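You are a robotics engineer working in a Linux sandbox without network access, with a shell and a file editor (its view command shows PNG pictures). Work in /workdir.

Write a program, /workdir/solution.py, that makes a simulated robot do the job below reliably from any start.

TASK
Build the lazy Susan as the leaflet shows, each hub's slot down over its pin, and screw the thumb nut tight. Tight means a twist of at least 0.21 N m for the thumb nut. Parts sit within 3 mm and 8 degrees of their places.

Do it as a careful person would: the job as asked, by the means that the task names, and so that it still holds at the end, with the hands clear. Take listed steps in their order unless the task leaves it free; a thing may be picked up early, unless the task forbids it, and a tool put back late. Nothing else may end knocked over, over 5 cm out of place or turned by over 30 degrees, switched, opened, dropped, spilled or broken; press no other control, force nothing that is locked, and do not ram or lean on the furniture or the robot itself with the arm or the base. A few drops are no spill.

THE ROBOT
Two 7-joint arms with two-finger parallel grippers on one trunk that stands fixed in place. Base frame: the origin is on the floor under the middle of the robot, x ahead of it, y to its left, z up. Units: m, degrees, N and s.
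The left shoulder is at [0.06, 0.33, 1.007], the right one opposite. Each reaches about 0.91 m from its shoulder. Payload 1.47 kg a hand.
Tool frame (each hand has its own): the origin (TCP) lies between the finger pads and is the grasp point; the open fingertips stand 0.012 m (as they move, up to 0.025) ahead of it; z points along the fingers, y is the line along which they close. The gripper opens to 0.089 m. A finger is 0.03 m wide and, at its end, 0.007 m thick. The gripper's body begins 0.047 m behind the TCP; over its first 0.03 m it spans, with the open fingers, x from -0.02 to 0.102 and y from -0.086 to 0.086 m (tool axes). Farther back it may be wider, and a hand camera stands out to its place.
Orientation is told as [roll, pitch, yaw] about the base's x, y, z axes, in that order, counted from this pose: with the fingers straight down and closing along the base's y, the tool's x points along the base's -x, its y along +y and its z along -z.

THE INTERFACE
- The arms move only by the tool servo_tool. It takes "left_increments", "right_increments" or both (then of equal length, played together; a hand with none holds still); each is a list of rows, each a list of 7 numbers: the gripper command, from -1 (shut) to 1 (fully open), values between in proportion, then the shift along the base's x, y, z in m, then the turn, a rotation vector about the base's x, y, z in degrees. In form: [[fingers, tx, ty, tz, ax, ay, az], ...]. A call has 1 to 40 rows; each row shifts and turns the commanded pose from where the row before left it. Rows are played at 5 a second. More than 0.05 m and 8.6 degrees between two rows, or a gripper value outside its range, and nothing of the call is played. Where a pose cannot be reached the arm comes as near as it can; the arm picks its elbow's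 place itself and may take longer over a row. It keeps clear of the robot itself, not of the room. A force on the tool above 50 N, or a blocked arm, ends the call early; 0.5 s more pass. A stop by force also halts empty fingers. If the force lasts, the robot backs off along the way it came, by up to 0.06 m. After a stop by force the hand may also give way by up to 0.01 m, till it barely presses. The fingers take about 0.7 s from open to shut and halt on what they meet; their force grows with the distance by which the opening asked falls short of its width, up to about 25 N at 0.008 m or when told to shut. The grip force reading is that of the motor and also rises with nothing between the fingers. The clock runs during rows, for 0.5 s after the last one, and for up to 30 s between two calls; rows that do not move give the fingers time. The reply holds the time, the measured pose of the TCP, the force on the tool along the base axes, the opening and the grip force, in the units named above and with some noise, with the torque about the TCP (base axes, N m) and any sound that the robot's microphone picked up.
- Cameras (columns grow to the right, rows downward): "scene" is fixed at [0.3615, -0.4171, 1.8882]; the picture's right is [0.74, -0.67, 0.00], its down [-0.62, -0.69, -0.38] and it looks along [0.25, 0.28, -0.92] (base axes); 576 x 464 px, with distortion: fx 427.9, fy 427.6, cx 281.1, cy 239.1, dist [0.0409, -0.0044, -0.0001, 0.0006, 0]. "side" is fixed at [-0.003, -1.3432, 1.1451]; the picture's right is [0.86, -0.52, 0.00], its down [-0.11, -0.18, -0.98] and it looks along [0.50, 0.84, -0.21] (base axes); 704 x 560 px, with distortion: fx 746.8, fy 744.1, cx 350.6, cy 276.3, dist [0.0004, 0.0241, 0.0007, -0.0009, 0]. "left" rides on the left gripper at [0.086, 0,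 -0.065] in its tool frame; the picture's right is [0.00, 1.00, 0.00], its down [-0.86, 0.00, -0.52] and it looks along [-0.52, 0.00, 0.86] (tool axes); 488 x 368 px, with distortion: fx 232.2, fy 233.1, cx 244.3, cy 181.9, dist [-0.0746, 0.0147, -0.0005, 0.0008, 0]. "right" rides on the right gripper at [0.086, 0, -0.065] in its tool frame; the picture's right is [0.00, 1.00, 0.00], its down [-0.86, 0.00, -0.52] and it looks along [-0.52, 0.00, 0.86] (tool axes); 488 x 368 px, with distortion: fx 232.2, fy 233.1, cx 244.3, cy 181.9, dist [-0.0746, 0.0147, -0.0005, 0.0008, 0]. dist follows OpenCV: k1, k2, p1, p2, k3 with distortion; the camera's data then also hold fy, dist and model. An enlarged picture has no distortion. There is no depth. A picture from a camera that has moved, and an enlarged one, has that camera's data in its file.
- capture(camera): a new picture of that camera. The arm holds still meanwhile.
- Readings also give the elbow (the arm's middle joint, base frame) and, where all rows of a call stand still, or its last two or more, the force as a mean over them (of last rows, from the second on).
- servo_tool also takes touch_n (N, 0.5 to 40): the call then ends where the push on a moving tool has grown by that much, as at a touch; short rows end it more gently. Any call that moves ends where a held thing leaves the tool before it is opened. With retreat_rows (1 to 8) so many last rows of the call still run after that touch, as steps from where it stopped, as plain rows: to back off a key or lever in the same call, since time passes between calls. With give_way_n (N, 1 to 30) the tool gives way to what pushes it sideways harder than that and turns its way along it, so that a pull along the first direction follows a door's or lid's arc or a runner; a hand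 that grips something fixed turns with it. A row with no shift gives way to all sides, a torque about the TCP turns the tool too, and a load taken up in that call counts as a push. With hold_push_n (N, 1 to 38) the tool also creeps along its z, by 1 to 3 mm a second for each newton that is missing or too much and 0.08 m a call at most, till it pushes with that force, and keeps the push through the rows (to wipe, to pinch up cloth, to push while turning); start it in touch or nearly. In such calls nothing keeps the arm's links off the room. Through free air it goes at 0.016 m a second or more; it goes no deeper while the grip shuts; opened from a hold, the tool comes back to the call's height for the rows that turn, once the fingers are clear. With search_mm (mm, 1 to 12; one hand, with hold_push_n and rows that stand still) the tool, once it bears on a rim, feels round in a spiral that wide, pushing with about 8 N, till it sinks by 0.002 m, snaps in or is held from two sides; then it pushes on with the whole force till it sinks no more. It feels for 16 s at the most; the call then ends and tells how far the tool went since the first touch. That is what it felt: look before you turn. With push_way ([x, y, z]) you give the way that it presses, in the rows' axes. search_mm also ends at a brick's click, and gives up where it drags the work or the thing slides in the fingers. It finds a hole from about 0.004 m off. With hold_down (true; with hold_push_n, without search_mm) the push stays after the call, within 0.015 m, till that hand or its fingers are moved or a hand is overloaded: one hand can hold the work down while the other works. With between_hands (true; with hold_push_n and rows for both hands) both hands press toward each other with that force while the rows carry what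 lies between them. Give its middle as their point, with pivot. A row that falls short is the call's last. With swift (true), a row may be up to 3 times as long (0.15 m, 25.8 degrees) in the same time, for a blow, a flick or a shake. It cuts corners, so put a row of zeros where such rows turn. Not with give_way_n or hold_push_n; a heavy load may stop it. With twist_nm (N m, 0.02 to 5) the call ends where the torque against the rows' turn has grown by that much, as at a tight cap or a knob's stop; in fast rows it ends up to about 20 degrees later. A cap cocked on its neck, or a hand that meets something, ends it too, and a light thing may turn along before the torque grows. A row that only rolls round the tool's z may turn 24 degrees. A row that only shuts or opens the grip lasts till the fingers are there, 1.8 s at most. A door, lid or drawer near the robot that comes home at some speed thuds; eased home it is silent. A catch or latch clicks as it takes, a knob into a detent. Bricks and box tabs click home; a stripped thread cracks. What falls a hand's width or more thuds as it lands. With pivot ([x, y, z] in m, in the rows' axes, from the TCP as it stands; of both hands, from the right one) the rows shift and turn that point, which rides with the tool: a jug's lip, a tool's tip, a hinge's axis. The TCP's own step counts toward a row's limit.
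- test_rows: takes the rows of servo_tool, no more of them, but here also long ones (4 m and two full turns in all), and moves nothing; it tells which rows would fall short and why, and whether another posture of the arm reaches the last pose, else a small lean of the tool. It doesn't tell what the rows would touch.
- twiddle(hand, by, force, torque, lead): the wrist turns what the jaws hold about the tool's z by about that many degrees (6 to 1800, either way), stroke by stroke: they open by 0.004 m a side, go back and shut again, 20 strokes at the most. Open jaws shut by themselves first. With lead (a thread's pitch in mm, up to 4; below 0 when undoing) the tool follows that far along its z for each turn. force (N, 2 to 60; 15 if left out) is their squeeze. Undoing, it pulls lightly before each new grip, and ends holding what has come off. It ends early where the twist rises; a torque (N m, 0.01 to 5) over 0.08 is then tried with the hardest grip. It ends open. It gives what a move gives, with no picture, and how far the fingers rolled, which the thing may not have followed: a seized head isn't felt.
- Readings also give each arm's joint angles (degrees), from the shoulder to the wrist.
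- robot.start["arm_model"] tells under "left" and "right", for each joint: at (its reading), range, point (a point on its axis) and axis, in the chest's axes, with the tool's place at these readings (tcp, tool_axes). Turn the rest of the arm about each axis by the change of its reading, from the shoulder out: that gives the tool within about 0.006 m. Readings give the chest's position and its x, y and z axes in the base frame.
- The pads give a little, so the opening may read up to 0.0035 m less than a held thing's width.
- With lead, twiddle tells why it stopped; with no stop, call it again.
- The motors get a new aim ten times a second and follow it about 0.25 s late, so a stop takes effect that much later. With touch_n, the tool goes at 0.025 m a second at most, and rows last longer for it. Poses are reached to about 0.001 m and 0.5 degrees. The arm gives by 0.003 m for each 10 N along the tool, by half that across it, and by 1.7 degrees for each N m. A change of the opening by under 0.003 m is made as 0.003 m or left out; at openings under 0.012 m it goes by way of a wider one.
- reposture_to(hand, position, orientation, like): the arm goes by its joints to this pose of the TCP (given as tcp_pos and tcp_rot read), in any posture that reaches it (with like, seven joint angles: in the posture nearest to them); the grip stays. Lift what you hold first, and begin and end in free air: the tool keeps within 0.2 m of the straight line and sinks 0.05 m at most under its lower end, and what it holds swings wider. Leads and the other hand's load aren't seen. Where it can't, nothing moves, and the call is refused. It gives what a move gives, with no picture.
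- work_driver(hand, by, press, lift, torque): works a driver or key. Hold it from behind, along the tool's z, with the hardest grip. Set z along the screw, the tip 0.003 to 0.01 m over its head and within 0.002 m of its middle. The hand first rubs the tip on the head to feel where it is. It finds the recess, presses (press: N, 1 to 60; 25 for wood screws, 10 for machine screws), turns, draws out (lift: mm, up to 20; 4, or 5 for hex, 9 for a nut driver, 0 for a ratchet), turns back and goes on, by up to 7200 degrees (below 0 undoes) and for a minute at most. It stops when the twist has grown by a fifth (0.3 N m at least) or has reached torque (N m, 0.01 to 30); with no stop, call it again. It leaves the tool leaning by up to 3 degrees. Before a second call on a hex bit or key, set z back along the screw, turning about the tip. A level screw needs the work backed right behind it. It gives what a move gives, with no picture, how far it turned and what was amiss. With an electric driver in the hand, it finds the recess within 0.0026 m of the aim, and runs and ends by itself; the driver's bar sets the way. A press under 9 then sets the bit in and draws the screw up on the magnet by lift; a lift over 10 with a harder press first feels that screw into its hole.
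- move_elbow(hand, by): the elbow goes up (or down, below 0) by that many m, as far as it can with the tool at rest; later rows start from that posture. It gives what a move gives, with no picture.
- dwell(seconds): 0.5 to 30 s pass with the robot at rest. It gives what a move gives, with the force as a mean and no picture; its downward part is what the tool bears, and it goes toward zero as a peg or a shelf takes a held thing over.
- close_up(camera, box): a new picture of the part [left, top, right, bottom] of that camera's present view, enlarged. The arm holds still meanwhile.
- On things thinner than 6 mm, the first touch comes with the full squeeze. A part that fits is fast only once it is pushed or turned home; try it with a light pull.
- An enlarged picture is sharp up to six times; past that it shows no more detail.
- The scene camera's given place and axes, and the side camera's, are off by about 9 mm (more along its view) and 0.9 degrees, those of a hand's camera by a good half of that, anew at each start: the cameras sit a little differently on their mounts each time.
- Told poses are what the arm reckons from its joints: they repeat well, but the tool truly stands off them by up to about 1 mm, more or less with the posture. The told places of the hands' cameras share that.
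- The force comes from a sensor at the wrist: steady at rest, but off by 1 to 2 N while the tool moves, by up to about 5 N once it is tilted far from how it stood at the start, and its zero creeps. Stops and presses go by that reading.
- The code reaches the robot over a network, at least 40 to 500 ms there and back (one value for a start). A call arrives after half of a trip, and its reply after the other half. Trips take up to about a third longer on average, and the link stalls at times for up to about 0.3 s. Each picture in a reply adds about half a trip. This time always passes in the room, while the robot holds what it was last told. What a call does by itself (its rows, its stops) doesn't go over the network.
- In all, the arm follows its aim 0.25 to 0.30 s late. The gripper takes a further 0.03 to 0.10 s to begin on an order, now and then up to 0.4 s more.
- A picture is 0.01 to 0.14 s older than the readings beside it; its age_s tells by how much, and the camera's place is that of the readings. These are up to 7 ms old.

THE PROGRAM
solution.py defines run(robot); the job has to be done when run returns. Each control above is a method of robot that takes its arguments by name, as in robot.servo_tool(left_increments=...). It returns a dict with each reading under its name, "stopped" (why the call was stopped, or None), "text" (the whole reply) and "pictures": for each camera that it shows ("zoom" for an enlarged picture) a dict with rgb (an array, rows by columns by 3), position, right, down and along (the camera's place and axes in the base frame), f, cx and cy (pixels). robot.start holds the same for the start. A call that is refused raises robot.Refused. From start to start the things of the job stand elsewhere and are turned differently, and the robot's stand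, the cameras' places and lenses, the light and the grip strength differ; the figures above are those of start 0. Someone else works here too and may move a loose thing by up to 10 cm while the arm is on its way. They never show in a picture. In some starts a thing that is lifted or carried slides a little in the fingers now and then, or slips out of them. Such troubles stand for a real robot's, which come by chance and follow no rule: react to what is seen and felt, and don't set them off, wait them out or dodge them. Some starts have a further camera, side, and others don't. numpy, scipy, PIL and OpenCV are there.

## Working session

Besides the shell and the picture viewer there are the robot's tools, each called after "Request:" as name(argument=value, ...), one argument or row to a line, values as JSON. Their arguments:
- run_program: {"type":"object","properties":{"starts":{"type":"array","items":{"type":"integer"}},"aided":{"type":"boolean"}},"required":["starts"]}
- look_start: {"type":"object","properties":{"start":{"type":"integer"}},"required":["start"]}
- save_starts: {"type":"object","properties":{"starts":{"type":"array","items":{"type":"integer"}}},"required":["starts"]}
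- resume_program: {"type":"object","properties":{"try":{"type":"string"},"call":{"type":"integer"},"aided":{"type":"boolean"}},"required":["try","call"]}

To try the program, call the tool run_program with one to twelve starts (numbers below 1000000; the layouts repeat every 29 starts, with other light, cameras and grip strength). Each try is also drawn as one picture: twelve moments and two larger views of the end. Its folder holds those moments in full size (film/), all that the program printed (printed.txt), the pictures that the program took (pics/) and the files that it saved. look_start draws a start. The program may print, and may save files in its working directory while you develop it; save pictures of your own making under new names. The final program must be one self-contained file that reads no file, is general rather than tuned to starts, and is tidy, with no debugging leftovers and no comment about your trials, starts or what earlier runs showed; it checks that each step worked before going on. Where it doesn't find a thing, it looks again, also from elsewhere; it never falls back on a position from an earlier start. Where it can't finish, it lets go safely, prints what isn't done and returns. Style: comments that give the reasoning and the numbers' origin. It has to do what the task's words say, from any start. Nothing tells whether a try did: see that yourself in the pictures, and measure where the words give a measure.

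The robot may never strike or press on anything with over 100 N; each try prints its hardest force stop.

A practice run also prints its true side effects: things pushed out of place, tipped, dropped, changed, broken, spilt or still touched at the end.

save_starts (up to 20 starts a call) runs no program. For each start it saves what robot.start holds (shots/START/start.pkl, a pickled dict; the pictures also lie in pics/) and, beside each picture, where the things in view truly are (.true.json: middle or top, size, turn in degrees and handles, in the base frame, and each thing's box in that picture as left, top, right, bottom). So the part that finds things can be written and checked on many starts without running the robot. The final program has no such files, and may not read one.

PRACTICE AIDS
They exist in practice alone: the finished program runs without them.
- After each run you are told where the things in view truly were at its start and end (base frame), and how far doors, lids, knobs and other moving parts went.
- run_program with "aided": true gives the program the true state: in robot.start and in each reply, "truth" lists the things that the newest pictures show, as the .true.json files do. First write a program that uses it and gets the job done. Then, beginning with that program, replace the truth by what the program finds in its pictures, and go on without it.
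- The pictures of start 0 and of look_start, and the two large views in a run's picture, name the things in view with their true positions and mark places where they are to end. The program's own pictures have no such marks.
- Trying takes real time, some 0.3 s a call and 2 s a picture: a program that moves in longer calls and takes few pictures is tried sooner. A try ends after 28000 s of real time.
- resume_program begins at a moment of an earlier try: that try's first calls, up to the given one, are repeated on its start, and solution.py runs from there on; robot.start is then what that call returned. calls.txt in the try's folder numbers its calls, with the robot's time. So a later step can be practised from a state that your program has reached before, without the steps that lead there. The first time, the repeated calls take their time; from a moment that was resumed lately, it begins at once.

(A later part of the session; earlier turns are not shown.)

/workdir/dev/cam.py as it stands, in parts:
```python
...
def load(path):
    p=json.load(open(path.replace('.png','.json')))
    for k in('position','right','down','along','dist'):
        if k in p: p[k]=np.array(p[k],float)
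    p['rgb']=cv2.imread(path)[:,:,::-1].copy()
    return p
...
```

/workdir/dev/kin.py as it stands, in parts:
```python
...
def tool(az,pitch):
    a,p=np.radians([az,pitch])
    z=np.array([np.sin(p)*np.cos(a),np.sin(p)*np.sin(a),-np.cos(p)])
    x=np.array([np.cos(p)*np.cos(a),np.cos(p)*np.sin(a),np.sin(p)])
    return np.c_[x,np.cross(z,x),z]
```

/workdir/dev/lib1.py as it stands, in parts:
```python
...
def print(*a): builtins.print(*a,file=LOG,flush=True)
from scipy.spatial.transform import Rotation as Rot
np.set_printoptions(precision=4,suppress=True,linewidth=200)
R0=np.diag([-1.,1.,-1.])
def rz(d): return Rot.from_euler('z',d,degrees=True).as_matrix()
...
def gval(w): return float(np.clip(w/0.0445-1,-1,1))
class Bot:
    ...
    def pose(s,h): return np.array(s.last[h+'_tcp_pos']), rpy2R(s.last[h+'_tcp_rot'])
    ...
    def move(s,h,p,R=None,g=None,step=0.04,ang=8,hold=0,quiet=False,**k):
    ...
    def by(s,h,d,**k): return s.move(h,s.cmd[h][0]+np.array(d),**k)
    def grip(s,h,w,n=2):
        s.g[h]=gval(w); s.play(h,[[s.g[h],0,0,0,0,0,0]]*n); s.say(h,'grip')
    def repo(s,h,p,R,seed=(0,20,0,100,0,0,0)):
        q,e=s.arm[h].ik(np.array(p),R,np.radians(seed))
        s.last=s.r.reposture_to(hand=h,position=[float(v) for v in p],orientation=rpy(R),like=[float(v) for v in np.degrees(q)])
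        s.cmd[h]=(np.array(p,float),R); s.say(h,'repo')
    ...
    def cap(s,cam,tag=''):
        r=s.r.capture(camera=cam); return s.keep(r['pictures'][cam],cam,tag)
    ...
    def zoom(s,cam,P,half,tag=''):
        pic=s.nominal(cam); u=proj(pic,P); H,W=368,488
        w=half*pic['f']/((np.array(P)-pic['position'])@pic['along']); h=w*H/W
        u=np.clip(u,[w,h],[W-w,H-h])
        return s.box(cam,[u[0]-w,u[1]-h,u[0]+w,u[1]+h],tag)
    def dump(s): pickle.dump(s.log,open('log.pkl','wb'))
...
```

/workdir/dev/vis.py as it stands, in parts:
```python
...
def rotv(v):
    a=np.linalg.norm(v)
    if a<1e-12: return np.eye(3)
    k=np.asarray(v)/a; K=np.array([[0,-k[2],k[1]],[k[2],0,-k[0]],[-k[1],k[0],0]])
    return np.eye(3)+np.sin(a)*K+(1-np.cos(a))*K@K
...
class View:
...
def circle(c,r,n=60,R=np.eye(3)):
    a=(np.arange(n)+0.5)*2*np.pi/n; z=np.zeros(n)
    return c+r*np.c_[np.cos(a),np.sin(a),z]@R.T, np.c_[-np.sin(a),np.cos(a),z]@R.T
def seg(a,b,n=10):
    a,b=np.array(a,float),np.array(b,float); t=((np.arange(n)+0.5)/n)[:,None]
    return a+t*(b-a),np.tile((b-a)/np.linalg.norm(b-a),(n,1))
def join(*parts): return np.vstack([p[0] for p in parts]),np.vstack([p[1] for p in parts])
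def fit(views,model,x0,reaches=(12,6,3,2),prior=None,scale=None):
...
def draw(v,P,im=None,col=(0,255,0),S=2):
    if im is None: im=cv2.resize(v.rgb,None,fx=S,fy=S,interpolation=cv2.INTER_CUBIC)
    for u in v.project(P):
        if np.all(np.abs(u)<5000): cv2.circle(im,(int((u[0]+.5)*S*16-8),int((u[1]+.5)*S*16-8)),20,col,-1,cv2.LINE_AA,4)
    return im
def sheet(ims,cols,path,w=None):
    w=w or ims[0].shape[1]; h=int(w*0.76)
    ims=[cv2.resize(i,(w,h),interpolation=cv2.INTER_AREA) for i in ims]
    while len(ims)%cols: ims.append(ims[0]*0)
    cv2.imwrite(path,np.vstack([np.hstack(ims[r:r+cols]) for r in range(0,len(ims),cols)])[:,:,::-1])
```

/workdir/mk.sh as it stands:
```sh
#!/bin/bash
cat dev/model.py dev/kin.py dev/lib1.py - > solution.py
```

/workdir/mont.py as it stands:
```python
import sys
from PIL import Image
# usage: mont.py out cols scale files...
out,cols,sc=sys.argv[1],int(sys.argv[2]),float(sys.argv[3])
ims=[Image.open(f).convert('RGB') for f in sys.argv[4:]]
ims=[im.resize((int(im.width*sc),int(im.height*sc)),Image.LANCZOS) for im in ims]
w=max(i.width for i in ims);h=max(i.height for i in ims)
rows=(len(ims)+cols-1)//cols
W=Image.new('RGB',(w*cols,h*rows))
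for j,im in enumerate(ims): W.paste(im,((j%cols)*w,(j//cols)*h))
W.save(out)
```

```bash
cd /workdir && cut -c1-220 runs/008_start7/log.txt; P=runs/008_start7/pics; python3 mont.py pics/a.png 3 1.2 $(ls $P/*right.png | tail -5) runs/008_start7/film/11*
```

```text
repo right t 8.6 [ 0.5583 -0.1004  0.9091] err [ 0.3 -0.4 -0.1] [-0.   0.1 -0.2] F [-0.2, 0.2, -0.1] M [-0.03, -0.02, 0.02] o 0.0888 0.0 [-117  -78   80   71   75  122   74] 
 right t 10.4 [ 0.575  -0.0989  0.8065] err [-0.  -0.4  0.3] [ 0.1  0.2 -0.1] F [-0.3, -0.4, 0.0] M [0.04, -0.04, -0.02] o 0.0316 0.0 [-117  -86   86   72   82  114   74] 
 right t 12.9 [ 0.564  -0.0992  0.7758] err [-0.1  0.3 -0.3] [ 0.1  0.1 -0.1] F [-0.1, 0.0, 0.1] M [0.0, -0.01, 0.0] o 0.0316 0.1 [-114  -88   88   77   83  112   73] 
grip right t 14.8 [ 0.5641 -0.0992  0.7759] err [-0.   0.3 -0.2] [ 0.1  0.1 -0.1] F [-0.2, 0.2, -0.1] M [-0.03, -0.01, 0.01] o 0.0188 28.0 [-114  -88   88   77   83  112   73] 
 right t 17.4 [ 0.5636 -0.0995  0.806 ] err [-0.5 -0.  -0.1] [ 0.1  0.1 -0.1] F [0.0, 0.1, -1.3] M [-0.01, -0.01, -0.01] o 0.0188 27.9 [-114  -86   86   76   81  114   73] 
 right t 20.3 [ 0.5641 -0.0991  0.9762] err [-0.   0.4  0.1] [ 0.1  0.1 -0.1] F [-0.1, 0.0, -1.3] M [0.0, -0.03, -0.02] o 0.0188 28.2 [-123  -71   80   59   73  128   78] 
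```

View /workdir/pics/a.png

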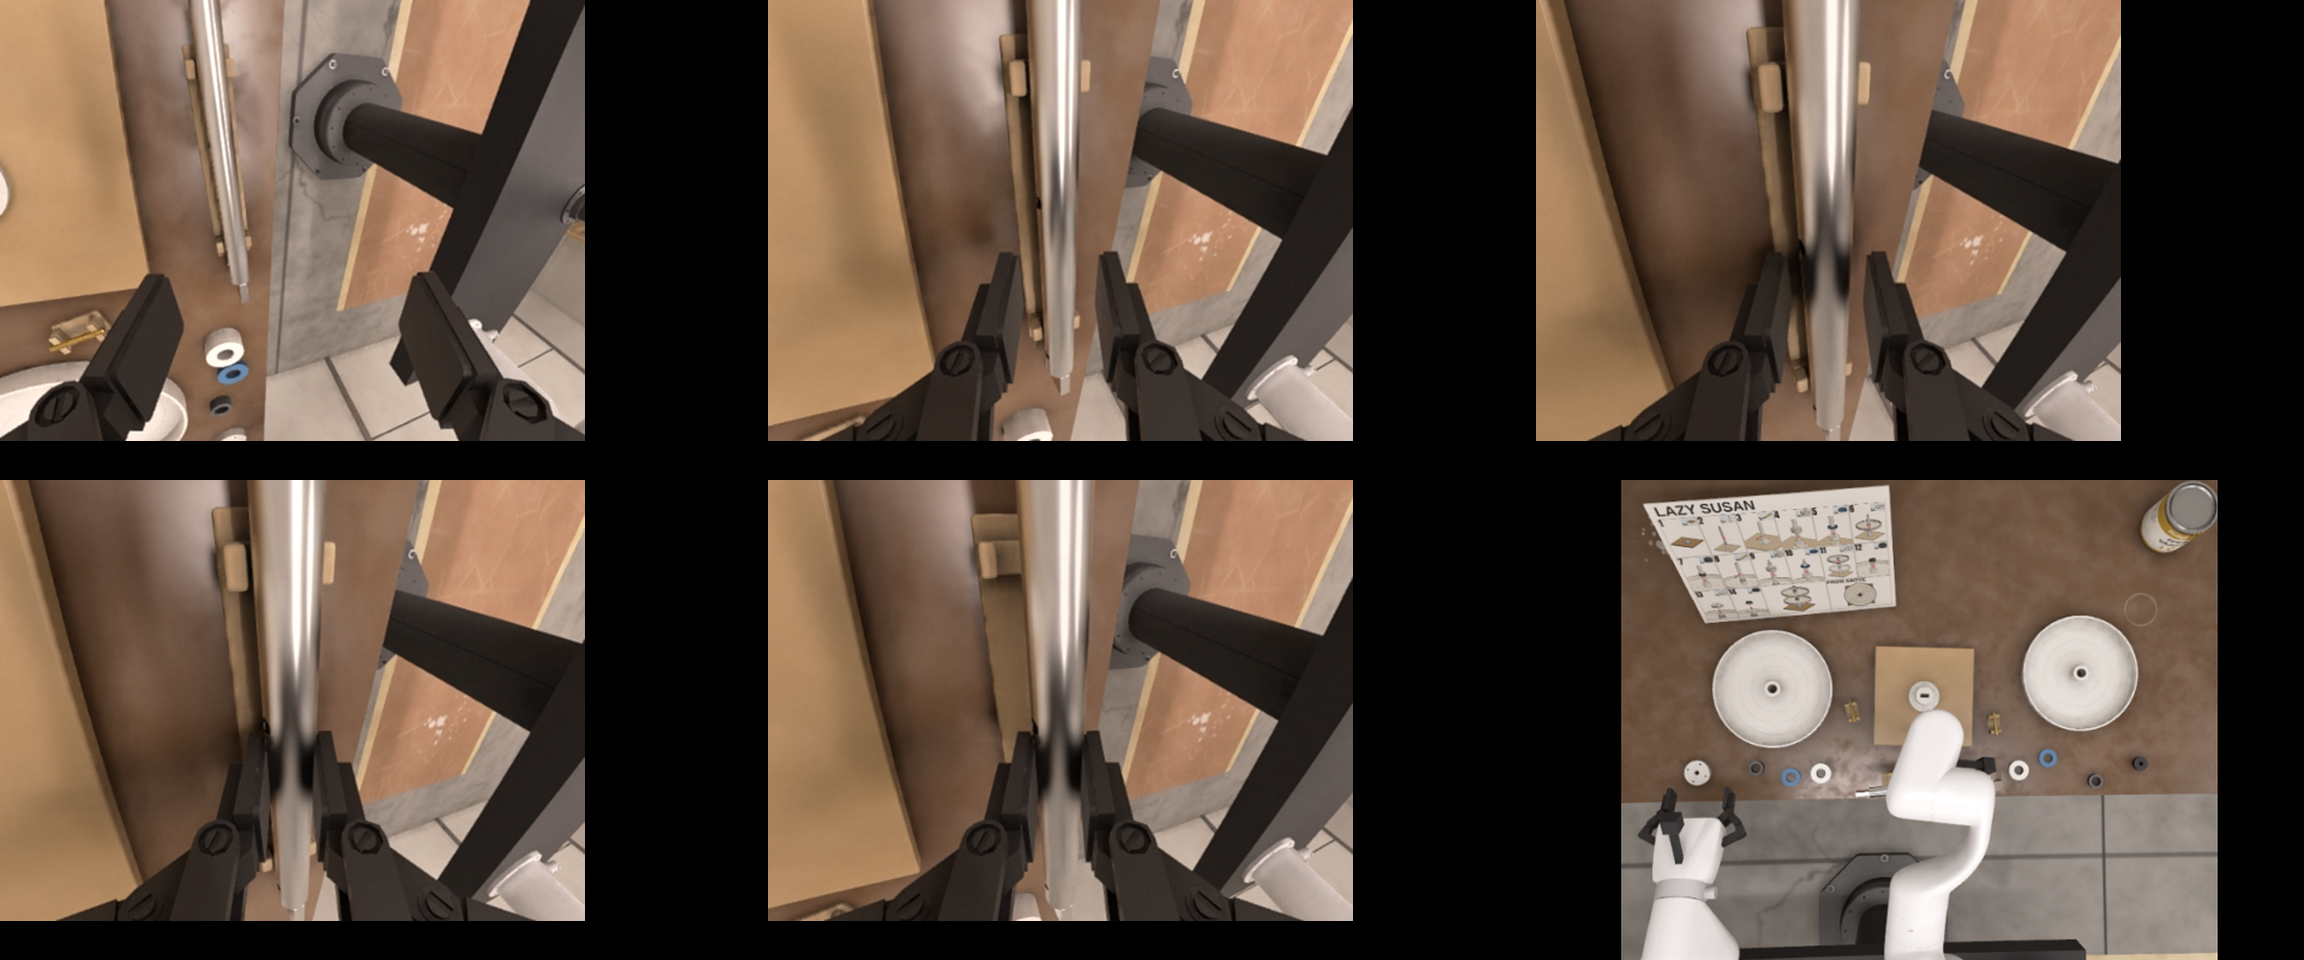

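```bash
cd /workdir && sed -i "s/^np.set_printoptions(precision=4,suppress=True,linewidth=200)/np.set_printoptions(precision=4,suppress=True,linewidth=200)\nimport warnings; warnings.simplefilter('ignore')/" dev/lib1.py && ./mk.sh <<'E'
def run(robot):
    b=Bot(robot); T=robot.start['truth']
    h='right'
    pole=np.array([0.558,-0.1,0.7592]); yaw=5
    f=np.radians(20)
    z=np.array([-np.sin(f),0,-np.cos(f)]); x=np.array([0,-1.,0]); R=rz(yaw)@np.c_[x,np.cross(z,x),z]
    b.repo(h,pole+[0,0,0.15],R,seed=[20,30,0,100,0,50,100])
    b.move(h,pole-0.05*R[:,2],g=gval(0.032))
    b.move(h,pole-0.018*R[:,2],step=0.005,touch_n=4)
    b.grip(h,0,3)
    b.by(h,[0,0,0.03],step=0.01,hold=3)
    b.by(h,[0,0,0.17],step=0.03,hold=3)
    S=np.array([0.7376,-0.1051,0.782])
    R2=tool(68,90)
    b.by(h,[0,0,0],R=rz(90)@R)
    b.by(h,[0,0,0],R=rz(170)@R)
    b.move(h,S+[-0.06,0,0.2]-0.018*R2[:,2],R2)
    b.move(h,S+[0,0,0.2]-0.018*R2[:,2],hold=3)
    b.move(h,S+[0,0,0.1355+0.008]-0.018*R2[:,2],step=0.02,hold=3)
    b.cap(h,'hover')
    b.move('left',[0.58,0.0,0.9],tool(-25,64))
    for p,az,pi in(([0.62,-0.09,0.80],-15,64),([0.70,0.02,0.81],-45,64)):
        b.move('left',p,tool(az,pi)); b.cap('left','obs'); b.zoom('left',S+[0,0,0.02],0.05,'obs')
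    b.dump()
E
```

```text
(no output)
```

Request:
resume_program(
  try="006_start7",
  call=1,
  aided=true,
)

```text
start 7: the program ran to its end; ended at 41 s after 19 calls; force stops 0; side effects: carousel pole is still touched; picture: runs/009_start7/film.png
truly, at the start (base frame, m): carousel base middle [0.737, -0.105, 0.761], turned -92.0 degrees; carousel pole middle [0.558, -0.1, 0.759], turned 5.0 degrees; shelf pin middle [0.703, 0.054, 0.757], turned -76.0 degrees; shelf hub middle [0.569, 0.124, 0.751], turned -102.0 degrees; bearing ring middle [0.56, 0.191, 0.744], turned -76.0 degrees; carousel shelf middle [0.755, 0.225, 0.755], turned -90.0 degrees; shelf collar middle [0.582, 0.265, 0.747], turned -96.0 degrees; shelf pin middle [0.674, -0.264, 0.757], turned -82.0 degrees; shelf hub middle [0.57, -0.314, 0.751], turned -103.0 degrees; bearing ring middle [0.595, -0.383, 0.744], turned -70.0 degrees; carousel shelf middle [0.784, -0.453, 0.755], turned -81.0 degrees; shelf collar middle [0.542, -0.489, 0.747], turned -88.0 degrees; pivot plate middle [0.574, 0.392, 0.746], turned -112.0 degrees; thumb nut middle [0.581, -0.59, 0.747], turned -67.0 degrees; pole rest middle [0.559, -0.099, 0.749], turned -85.0 degrees; pin rest middle [0.674, -0.263, 0.748], turned -82.0 degrees
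truly, at the end (base frame, m): carousel base middle [0.737, -0.105, 0.761], turned -92.0 degrees; carousel pole middle [0.737, -0.105, 0.925], turned 93.0 degrees; shelf pin middle [0.703, 0.054, 0.757], turned -76.0 degrees; shelf hub middle [0.569, 0.124, 0.751], turned -102.0 degrees; bearing ring middle [0.56, 0.191, 0.744], turned -76.0 degrees; carousel shelf middle [0.755, 0.225, 0.755], turned -90.0 degrees; shelf collar middle [0.582, 0.265, 0.747], turned -96.0 degrees; shelf pin middle [0.674, -0.264, 0.757], turned -82.0 degrees; shelf hub middle [0.57, -0.314, 0.751], turned -103.0 degrees; bearing ring middle [0.595, -0.383, 0.744], turned -70.0 degrees; carousel shelf middle [0.784, -0.453, 0.755], turned -81.0 degrees; shelf collar middle [0.542, -0.489, 0.747], turned -88.0 degrees; pivot plate middle [0.574, 0.392, 0.746], turned -112.0 degrees; thumb nut middle [0.581, -0.59, 0.747], turned -67.0 degrees; pin rest middle [0.703, 0.054, 0.748], turned -76.0 degrees; pole rest middle [0.558, -0.099, 0.749], turned -85.0 degrees
```

```bash
cd /workdir && cut -c1-220 runs/009_start7/log.txt; cat runs/009_start7/calls.txt | tr '\n' ';'; cat > dev/showlog.py <<'E'
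import sys,pickle
sys.path.insert(0,'/workdir/dev')
from vis import sheet
L=pickle.load(open(f'/workdir/runs/{sys.argv[1]}/log.pkl','rb'))
idx=eval(sys.argv[2]) if len(sys.argv)>2 else range(len(L))
cols=int(sys.argv[3]) if len(sys.argv)>3 else 3
print([(i,L[i]['cam'],L[i]['tag']) for i in idx])
sheet([L[i]['rgb'] for i in idx],cols,'/workdir/pics/a.png',int(sys.argv[4]) if len(sys.argv)>4 else 488)
E
python3 dev/showlog.py 009_start7
```

```text
repo right t 9.2 [ 0.5578 -0.1001  0.9092] err [-0.2 -0.1  0. ] [0.  0.  0.1] F [-0.1, 0.0, 0.0] M [-0.01, 0.0, 0.01] o 0.0888 0.0 [ 21  34   2  77   5  88 106] 
 right t 10.8 [ 0.5745 -0.0988  0.8055] err [-0.5 -0.3 -0.7] [ 0.  -0.1  0.1] F [-0.1, -0.2, -0.2] M [0.02, -0.01, -0.02] o 0.0319 0.0 [ 21  44   1  78   5  77 105] 
 right t 13.0 [ 0.5643 -0.0989  0.7763] err [0.2 0.6 0.2] [ 0.1 -0.2  0.2] F [-0.1, 0.0, 0.0] M [0.0, -0.02, 0.01] o 0.0319 0.0 [ 22  44   1  83   5  72 105] 
grip right t 14.8 [ 0.5644 -0.099   0.7767] err [0.3 0.5 0.6] [ 0.1 -0.2  0.1] F [0.0, 0.0, 0.2] M [-0.01, 0.0, 0.0] o 0.0188 28.3 [ 22  44   1  83   5  72 105] 
 right t 17.0 [ 0.5639 -0.0993  0.8061] err [-0.2  0.2 -0. ] [ 0.1 -0.2  0.1] F [0.1, 0.0, -1.4] M [0.01, 0.02, -0.01] o 0.0188 27.9 [ 22  42   1  82   5  75 105] 
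 right t 19.6 [ 0.5639 -0.0994  0.9759] err [-0.2  0.1 -0.2] [ 0.1 -0.2  0.2] F [-0.2, 0.0, -1.3] M [0.0, -0.04, 0.0] o 0.0188 27.8 [ 22  35   1  65   5  99 107] 
 right t 22.8 [ 0.5642 -0.0995  0.9763] err [ 0.1 -0.   0.2] [-0.   0.1  0.2] F [0.1, 0.0, -1.5] M [0.0, 0.02, -0.02] o 0.0188 28.1 [ 24  24  11  85 -22  83  34] 
 right t 25.8 [ 0.5639 -0.0994  0.9764] err [-0.2  0.1  0.3] [-0.1 -0.1 -0.1] F [0.1, -0.1, -1.5] M [0.01, 0.0, 0.0] o 0.0188 28.1 [ 11   5  17 116 -18  44 -46] 
 right t 29.0 [ 0.6708 -0.122   0.9823] err [-0.1 -0.2  0.3] [-0.   0.   0.1] F [-0.1, -0.1, -1.0] M [-0.04, -0.02, -0.03] o 0.0188 28.2 [ -21   30   24  109   99   66 -141] 
 right t 30.8 [ 0.7304 -0.1222  0.9817] err [-0.5 -0.4 -0.3] [-0.   0.   0.1] F [-0.3, 0.0, -1.4] M [-0.02, -0.03, -0.05] o 0.0188 27.7 [ -17   40   23   94   95   64 -136] 
 right t 32.7 [ 0.7306 -0.1221  0.9256] err [-0.3 -0.3  0.1] [-0.  0. -0.] F [-0.2, 0.1, -1.4] M [-0.01, -0.03, -0.03] o 0.0188 28.0 [ -17   46   22   92   95   64 -141] 
 left t 35.6 [0.5801 0.0005 0.8999] err [ 0.1  0.5 -0.1] [ 0.3 -0.   0.5] F [-0.5, -0.2, -0.2] M [-0.01, -0.05, 0.05] o 0.0888 0.0 [ 34  28   7 133  21 -47 -11] 
 left t 37.3 [ 0.6207 -0.089   0.7996] err [ 0.7  1.  -0.4] [0.  0.1 0.1] F [-0.5, -0.1, -0.3] M [-0.01, -0.05, 0.02] o 0.0888 0.0 [ 50  57   1  98  48 -46 -22] 
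 left t 40.5 [0.7001 0.0184 0.8102] err [ 0.1 -1.6  0.2] [ 0.1 -0.1 -0. ] F [-0.6, -0.5, -0.2] M [0.01, -0.05, 0.08] o 0.0888 0.0 [  2  57  16 101 -40 -37   4] 
1 3.5 s reposture_to;2 9.2 s reposture_to;3 10.8 s servo_tool;4 13.0 s servo_tool;5 14.8 s servo_tool;6 17.0 s servo_tool;7 19.6 s servo_tool;8 22.8 s servo_tool;9 25.8 s servo_tool;10 29.0 s servo_tool;11 30.8 s servo_tool;12 32.7 s servo_tool;13 33.0 s capture;14 35.6 s servo_tool;15 37.3 s servo_tool;16 37.6 s capture;17 38.0 s close_up;18 40.5 s servo_tool;19 40.7 s capture;20 41.1 s close_up;[(0, 'right', 'hover'), (1, 'left', 'obs'), (2, 'left', 'obs'), (3, 'left', 'obs'), (4, 'left', 'obs')]
```

View /workdir/pics/a.png

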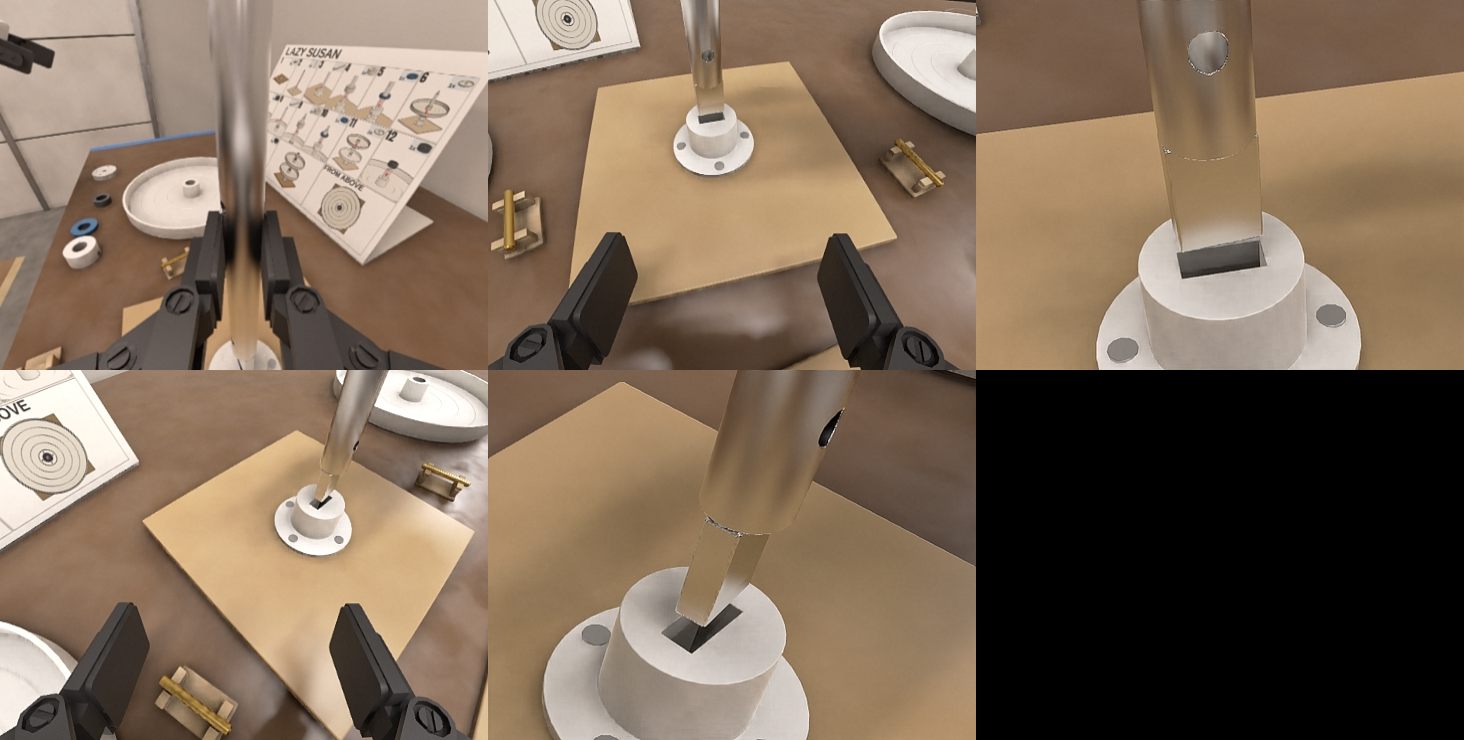

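```bash
cd /workdir/dev && cat >> vis.py <<'E'
def unit(v): return np.asarray(v,float)/np.linalg.norm(v)
def flanks(eye,c,R,r,z0,z1,n=20):
    e=R.T@(eye-c); a=np.arctan2(e[1],e[0]); d=np.arccos(r/np.hypot(e[0],e[1]))
    return join(*[seg(c+R@[r*np.cos(t),r*np.sin(t),z0],c+R@[r*np.cos(t),r*np.sin(t),z1],n) for t in(a-d,a+d)])
def arc(c,R,r,z,a0,a1,n=20):
    a=np.linspace(a0,a1,n); o=np.zeros(n)
    return c+np.c_[r*np.cos(a),r*np.sin(a),o+z]@R.T,np.c_[-np.sin(a),np.cos(a),o]@R.T
def socket(c,yaw,a=0.00974,b=0.00442,r=0.0189):
    R=rotv([0,0,yaw]); q=[c+R@[sx*b,sy*a,0] for sx,sy in((1,1),(-1,1),(-1,-1),(1,-1))]
    return join(*[seg(q[i]*.9+q[(i+1)%4]*.1,q[(i+1)%4]*.9+q[i]*.1,12) for i in range(4)],circle(c,r,40))
E
cat > pole1.py <<'E'
from vis import *
L=pickle.load(open('/workdir/runs/009_start7/log.pkl','rb')); M=pickle.load(open('M7.pkl','rb'))
V=[View(L[i],M['left'][:6]) for i in(2,4)]
x,q=fit(V,lambda x,v:socket(x[:3],x[3]),M['left'][6:10],reaches=(6,4,2)); print('socket',x[:3],np.degrees(x[3]),q.ravel()); xs=x
def pole(v,c,R,a,b,l,hz,hr):
    e=R.T@(v.pos-c); az=np.arctan2(e[1],e[0]); out=[flanks(v.pos,c,R,0.0095,0.002,0.05),arc(c,R,0.0095,0,az-1.3,az+1.3)]
    sx,sy=np.sign(e[:2]); ys=[(sx,1),(sx,-1)]+([(-sx,sy)] if abs(e[1])>0.05 else [])
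    for i,j in ys: out.append(seg(c+R@[i*b,j*a,-l+0.002],c+R@[i*b,j*a,-0.004],14))
    out.append(seg(c+R@[sx*b,-a*.85,-l],c+R@[sx*b,a*.85,-l],14))
    if abs(e[1])>0.05: out.append(seg(c+R@[-b*.7,sy*a,-l],c+R@[b*.7,sy*a,-l],6))
    t=np.linspace(0,2*np.pi,24,endpoint=False); y=hr*np.cos(t); X=sx*np.sqrt(0.0095**2-y*y)
    T=np.c_[y*np.sin(t)*hr/X,-hr*np.sin(t),hr*np.cos(t)]
    out.append((c+np.c_[X,y,hz+hr*np.sin(t)]@R.T,T/np.linalg.norm(T,axis=1)[:,None]@R.T))
    return join(*out)
def model(x,v): return pole(v,x[:3],rotv([x[3],x[4],0])@rotv([0,0,x[5]]),*x[6:])
x,q=fit(V,model,[0.7366,-0.1067,0.8145,0,0,np.radians(3),0.0088,0.004,0.025,0.021,0.0038],reaches=(8,6,4,3,2),scale=[1e-3]*3+[1e-2]*3+[1e-3]*5)
print(x[:3],np.degrees(x[3:6]),x[6:]*1e3,q.ravel())
sheet([draw(v,socket(xs[:3],xs[3])[0],draw(v,model(x,v)[0]),(255,0,0)) for v in V],2,'/workdir/pics/a.png',800)
E
python3 pole1.py
```

```text
socket [ 0.7369 -0.1069  0.7816] -1.620900889791246 [0.8977 0.3589 0.8068 0.3714]
[ 0.7367 -0.1067  0.8142] [-0.0462  0.1535  3.2376] [ 9.2018  3.8958 24.4748 19.9995  3.4086] [0.6984 0.2842 0.6781 0.2628]
```

View /workdir/pics/a.png

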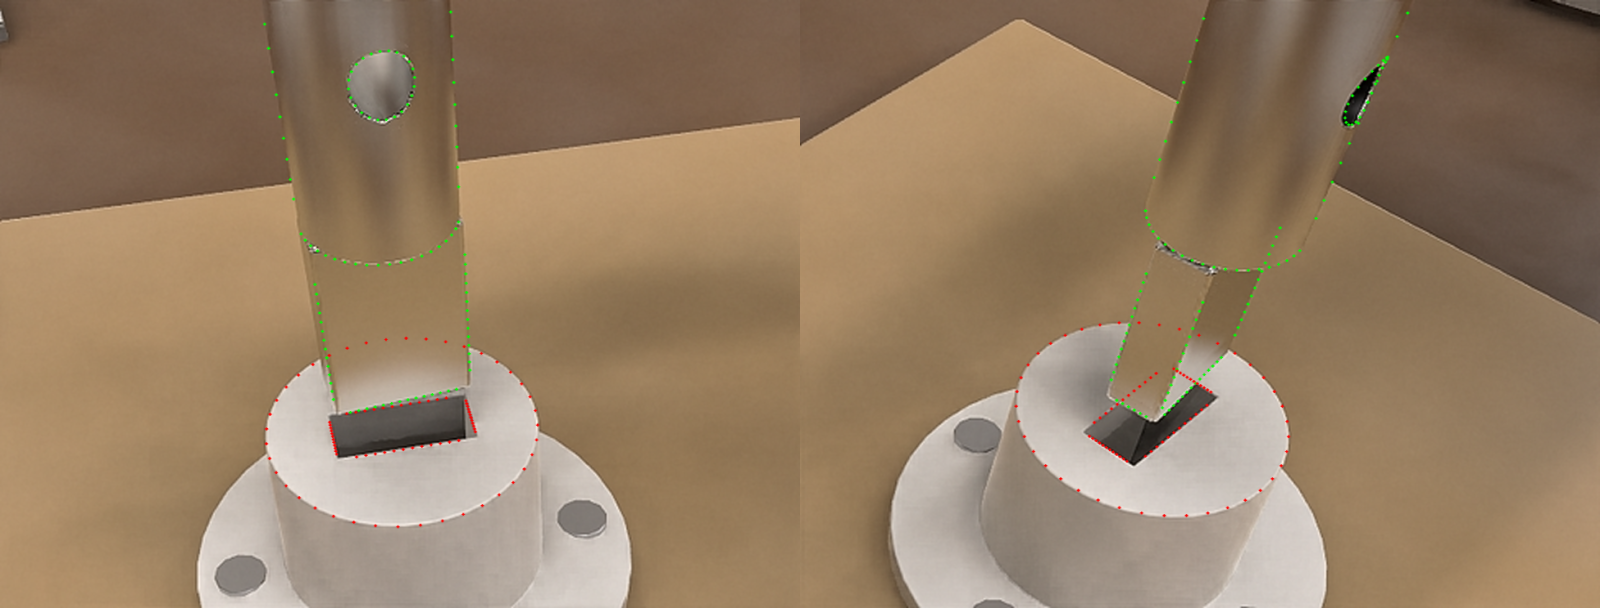

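```bash
cd /workdir && ./mk.sh <<'E'
def run(robot):
    b=Bot(robot); T=robot.start['truth']
    h='right'
    p,R=b.pose(h); c=p+0.018*R[:,2]; R2=rz(-5.2)@R
    b.move(h,c-0.018*R2[:,2]+[0,0,-0.005],R2,step=0.003)
    b.zoom('left',[0.7376,-0.1051,0.80],0.05,'obs')
    for k in range(8):
        r=b.by(h,[0,0,-0.004],step=0.002,touch_n=6,hold=0)
        if r['stopped']: break
    b.zoom('left',[0.7376,-0.1051,0.80],0.05,'in')
    b.by(h,[0,0,-0.004],step=0.001,touch_n=12)
    b.grip(h,0.05)
    b.by(h,-0.05*R2[:,2])
    b.zoom('left',[0.7376,-0.1051,0.80],0.05,'free')
    b.move('left',[0.55,0.15,0.95],tool(-25,60))
    b.by(h,[-0.05,-0.1,0.03])
    b.repo(h,[0.6,-0.27,0.90],tool(8,60),seed=[10,30,0,110,0,-30,0])
    pin=np.array([0.674,-0.264,0.757])
    for az,pi,d in((8,60,0.04),(8,30,0.03),(60,60,0.04)):
        R=tool(az,pi); b.move(h,pin+[0,0,0.02]-d*R[:,2],R,g=1); b.zoom(h,pin,0.04,'pin')
    b.move(h,[0.6,-0.2,0.88],tool(0,60))
    b.move(h,[0.64,-0.105,0.80],tool(-2,60)); b.zoom(h,[0.7376,-0.1051,0.80],0.04,'hole')
    b.move(h,[0.68,-0.105,1.04],tool(-2,60)); b.zoom(h,[0.7376,-0.1051,1.01],0.04,'top')
    b.move(h,[0.72,-0.105,1.06],tool(-2,60)); b.zoom(h,[0.7376,-0.1051,1.01],0.04,'top')
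    b.dump()
E
```

```text
(no output)
```

Request:
resume_program(
  try="009_start7",
  call=20,
  aided=true,
)

```text
start 7: the program ran to its end; ended at 84 s after 31 calls; force stops 0; side effects: none; picture: runs/010_start7/film.png
truly, at the start (base frame, m): carousel base middle [0.737, -0.105, 0.761], turned -92.0 degrees; carousel pole middle [0.558, -0.1, 0.759], turned 5.0 degrees; shelf pin middle [0.703, 0.054, 0.757], turned -76.0 degrees; shelf hub middle [0.569, 0.124, 0.751], turned -102.0 degrees; bearing ring middle [0.56, 0.191, 0.744], turned -76.0 degrees; carousel shelf middle [0.755, 0.225, 0.755], turned -90.0 degrees; shelf collar middle [0.582, 0.265, 0.747], turned -96.0 degrees; shelf pin middle [0.674, -0.264, 0.757], turned -82.0 degrees; shelf hub middle [0.57, -0.314, 0.751], turned -103.0 degrees; bearing ring middle [0.595, -0.383, 0.744], turned -70.0 degrees; carousel shelf middle [0.784, -0.453, 0.755], turned -81.0 degrees; shelf collar middle [0.542, -0.489, 0.747], turned -88.0 degrees; pivot plate middle [0.574, 0.392, 0.746], turned -112.0 degrees; thumb nut middle [0.581, -0.59, 0.747], turned -67.0 degrees; pole rest middle [0.559, -0.099, 0.749], turned -85.0 degrees; pin rest middle [0.674, -0.263, 0.748], turned -82.0 degrees
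truly, at the end (base frame, m): carousel base middle [0.737, -0.105, 0.761], turned -92.0 degrees; carousel pole middle [0.737, -0.105, 0.892], turned 88.0 degrees; shelf pin middle [0.703, 0.054, 0.757], turned -76.0 degrees; shelf hub middle [0.569, 0.124, 0.751], turned -102.0 degrees; bearing ring middle [0.56, 0.191, 0.744], turned -76.0 degrees; carousel shelf middle [0.755, 0.225, 0.755], turned -90.0 degrees; shelf collar middle [0.582, 0.265, 0.747], turned -96.0 degrees; shelf pin middle [0.674, -0.264, 0.757], turned -82.0 degrees; shelf hub middle [0.57, -0.314, 0.751], turned -103.0 degrees; bearing ring middle [0.595, -0.383, 0.744], turned -70.0 degrees; carousel shelf middle [0.784, -0.453, 0.755], turned -81.0 degrees; shelf collar middle [0.542, -0.489, 0.747], turned -88.0 degrees; pivot plate middle [0.574, 0.392, 0.746], turned -112.0 degrees; thumb nut middle [0.581, -0.59, 0.747], turned -67.0 degrees; pin rest middle [0.703, 0.054, 0.748], turned -76.0 degrees; pole rest middle [0.558, -0.099, 0.749], turned -85.0 degrees
```

```bash
cd /workdir && head -16 runs/010_start7/log.txt | cut -c1-250 | sed 's/ o 0.*\]//' ; tail -3 runs/010_start7/calls.txt;  python3 dev/showlog.py 010_start7 "range(1,9)" 4 440
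```

```text
 right t 42.4 [ 0.7292 -0.1214  0.9206] err [0.1 0.1 0.2] [-0.   0.  -0.1] F [0.0, -0.2, -1.4] M [-0.02, -0.03, 0.01] 
 right t 44.2 [ 0.7294 -0.1216  0.9162] err [ 0.3 -0.1 -0.2] [-0. -0.  0.] F [0.0, 0.0, -1.3] M [-0.02, -0.02, 0.0] 
 right t 45.5 [ 0.7295 -0.1216  0.9126] err [ 0.4 -0.1  0.2] [0. 0. 0.] F [-0.2, 0.0, -1.2] M [-0.04, -0.02, -0.02] 
 right t 47.0 [ 0.7296 -0.1216  0.9087] err [ 0.5 -0.1  0.3] [ 0.  -0.  -0.1] F [-0.3, 0.1, -1.3] M [-0.03, -0.01, -0.03] 
 right t 48.4 [ 0.7293 -0.1215  0.9045] err [0.2 0.  0.1] [-0.   0.1 -0.1] F [-0.1, -0.1, -1.3] M [-0.02, -0.02, 0.01] 
 right t 49.7 [ 0.7291 -0.1217  0.9007] err [-0.  -0.2  0.3] [ 0.   0.  -0.1] F [-0.1, 0.1, -1.3] M [-0.02, -0.02, -0.02] 
 right t 51.1 [ 0.7296 -0.1215  0.8972] err [0.5 0.  0.8] [-0.  0.  0.] F [-0.2, 0.1, -1.2] M [-0.02, -0.02, -0.02] 
 right t 52.5 [ 0.7293 -0.1218  0.8934] err [ 0.2 -0.3  1. ] [ 0.   0.  -0.1] F [-0.3, -0.2, -0.9] M [-0.03, -0.01, -0.02] 
 right t 53.9 [ 0.7295 -0.1218  0.8934] err [ 0.4 -0.3  5. ] [0. 0. 0.] F [-1.9, -1.2, 4.2] M [-0.04, 0.09, 0.02] 
 right t 56.1 [ 0.7295 -0.1218  0.8933] err [ 0.4 -0.3  8.9] [ 0.  -0.   0.1] F [-2.8, -2.2, 9.1] M [-0.02, 0.14, 0.04] 
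grip right t 58.1 [ 0.7294 -0.1219  0.8933] err [ 0.3 -0.4  8.9] [ 0.1 -0.   0. ] F [0.0, 0.0, 0.0] M [0.0, -0.04, 0.0] 
 right t 59.3 [ 0.7055 -0.1651  0.8856] err [-0.8  0.9  1.2] [ 0.   0.  -0.1] F [-0.2, 0.2, -0.1] M [0.02, -0.03, -0.03] 
 left t 62.6 [0.5508 0.151  0.9496] err [ 0.8  1.  -0.4] [-0.3 -0.1 -0. ] F [-0.7, -0.4, 0.0] M [0.01, -0.04, 0.07] 
 right t 64.2 [ 0.6566 -0.2662  0.9149] err [ 0.3 -0.2  0.5] [ 0.   0.  -0.1] F [-0.2, 0.1, 0.0] M [0.0, -0.04, -0.03] 
repo right t 68.9 [ 0.6003 -0.2698  0.8999] err [ 0.3  0.2 -0.1] [ 0.1  0.2 -0. ] F [0.1, -0.3, 0.0] M [0.03, -0.01, 0.04] 
 right t 70.2 [ 0.6396 -0.2687  0.7973] err [-0.1  0.1  0.3] [ 0.1  0.  -0. ] F [0.0, -0.2, -0.1] M [0.0, -0.05, 0.02] 
49 82.2 s close_up
50 83.6 s servo_tool
51 83.8 s close_up
[(1, 'left', 'in'), (2, 'left', 'free'), (3, 'right', 'pin'), (4, 'right', 'pin'), (5, 'right', 'pin'), (6, 'right', 'hole'), (7, 'right', 'top'), (8, 'right', 'top')]
```

View /workdir/pics/a.png

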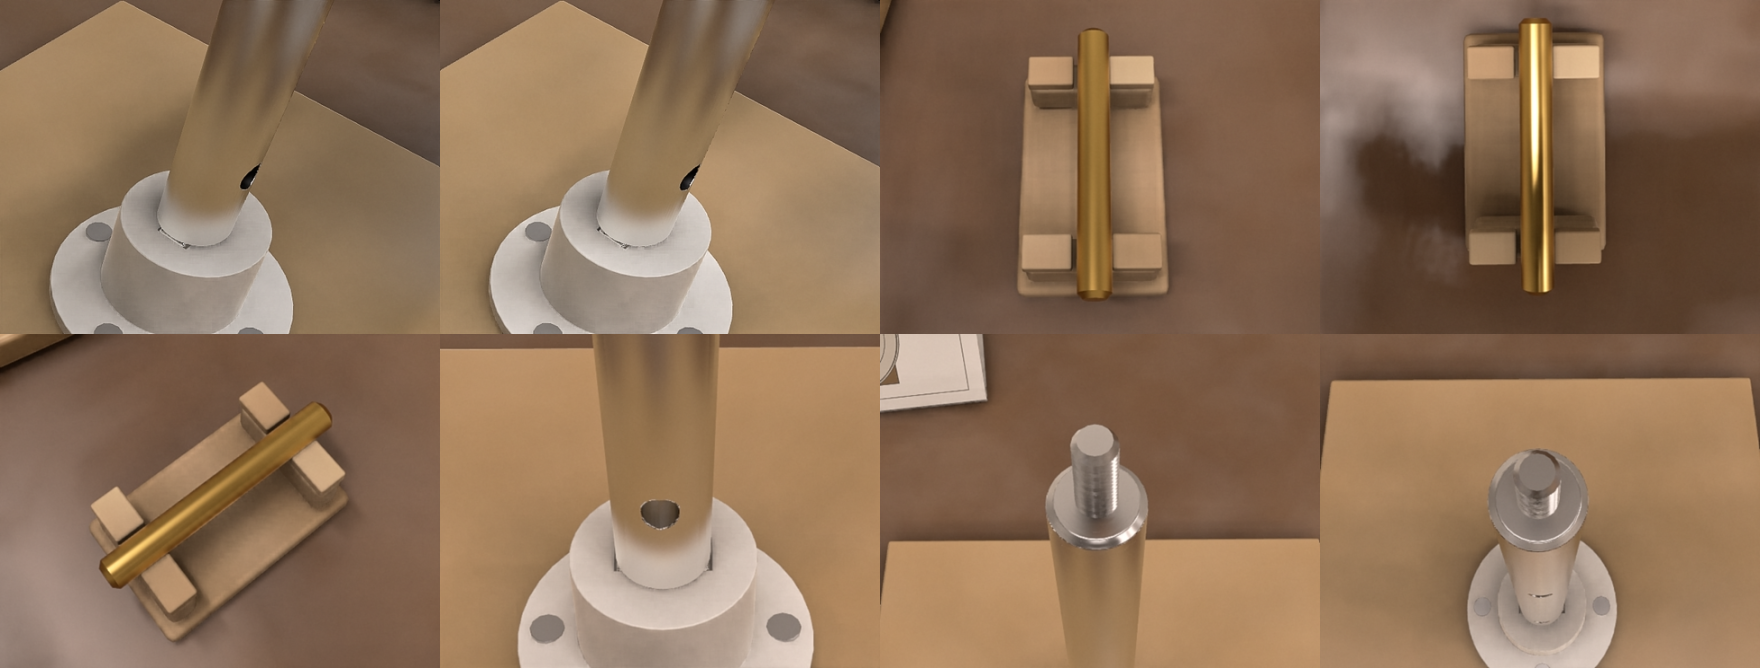

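```bash
cd /workdir/dev && cat > pin1.py <<'E'
from vis import *
L=pickle.load(open('/workdir/runs/010_start7/log.pkl','rb')); M=pickle.load(open('M7.pkl','rb'))
m=M['right'][:6].copy()
V=[View(L[i],m) for i in(3,4,5)]
def pin(v,c,R,hl=0.025,r=0.003,ch=0.001):
    e=R.T@(v.pos-c); az=np.arctan2(e[1],e[0]); out=[flanks(v.pos,c,R,r,-hl+0.002,hl-0.002,24)]
    for s in(1,-1):
        out.append(arc(c,R,r-ch,s*hl,az-1.0,az+1.0,5) if s*e[2]<hl+0.0 and 0 else arc(c,R,r-ch,s*hl,az+np.pi-1.0,az+np.pi+1.0,5) if s*e[2]>hl else arc(c,R,r-ch,s*hl,az-1.0,az+1.0,5))
    return join(*out)
def model(x,v): return pin(v,x[:3],rotv([0,0,x[3]])@rotv([0,np.pi/2+x[4],0]),*x[5:])
x,q=fit(V,model,[0.674,-0.264,0.757,np.radians(8),0,0.025,0.003,0.001],reaches=(10,6,4,3,2),scale=[1e-3]*3+[1e-2]*2+[1e-3]*3)
print(x[:3],np.degrees(x[3:5]),x[5:]*1e3,q.ravel())
ims=[draw(v,model(x,v)[0]) for v in V]
V=[View(L[i],m) for i in(7,8)]
def top(v,c,h,rs,rt,r):
    e=v.pos-c; az=np.arctan2(e[1],e[0]); I=np.eye(3)
    return join(circle(c+[0,0,h],rs,24),arc(c,I,rt,0,az-2.2,az+2.2,24),arc(c,I,r,-(r-rt),az-2.2,az+2.2,30),flanks(v.pos,c,I,r,-0.04,-0.005,10))
def model(x,v): return top(v,x[:3],*x[3:])
x,q=fit(V,model,[0.7376,-0.1051,1.0065,0.021,0.003,0.0083,0.0095],reaches=(8,5,4,3,2))
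print(x[:3],x[3:]*1e3,q.ravel())
ims+=[draw(v,model(x,v)[0]) for v in V]
sheet(ims,3,'/workdir/pics/a.png',560)
E
python3 pin1.py; cd ..; ./mk.sh <<'E'
def run(robot):
    b=Bot(robot); h='right'
    pin=np.array([0.6745,-0.2638,0.7565]); yaw=8
    R=tool(yaw,60); u=rz(yaw)[:,0]
    corner=R@[-0.015,0,0.0246]
    p=pin-0.003*u-[0,0,0.005]-corner
    b.move(h,[0.62,-0.2,1.05],R); b.move(h,p+[0,0,0.05],R,g=gval(0.02))
    b.move(h,p+[0,0,0.012],step=0.02); b.move(h,p,step=0.002,touch_n=2)
    b.zoom(h,pin,0.04,'pre')
    b.grip(h,0,3); b.zoom(h,pin,0.04,'grip')
    b.by(h,[0,0,0.04],step=0.01,hold=2)
    rel=R.T@(pin-p)
    H=np.array([0.7376,-0.1051,0.8015]); R2=tool(-2,60); u=rz(-2)[:,0]
    b.move(h,H-u*0.08-R2@rel+[0,0,0.01],R2)
    b.move(h,H-u*(0.0095+0.025+0.006)-R2@rel,R2,step=0.01)
    b.zoom(h,H-u*0.015,0.04,'own')
    b.move('left',[0.70,0.03,0.82],tool(-50,62)); b.cap('left'); b.zoom('left',H-u*0.02,0.05,'obs')
    b.cap('side')
    b.dump()
E
```

```text
[ 0.6751 -0.2633  0.7518] [ 7.7688 -0.3975] [23.6825  3.1505 -2.5536] [0.6724 0.8069 0.5    0.8021 0.7759 0.2419]
[ 0.7375 -0.1053  1.0067] [20.6834  2.9861  7.8931  9.3913] [0.8878 0.2465 0.6429 0.7266]
```

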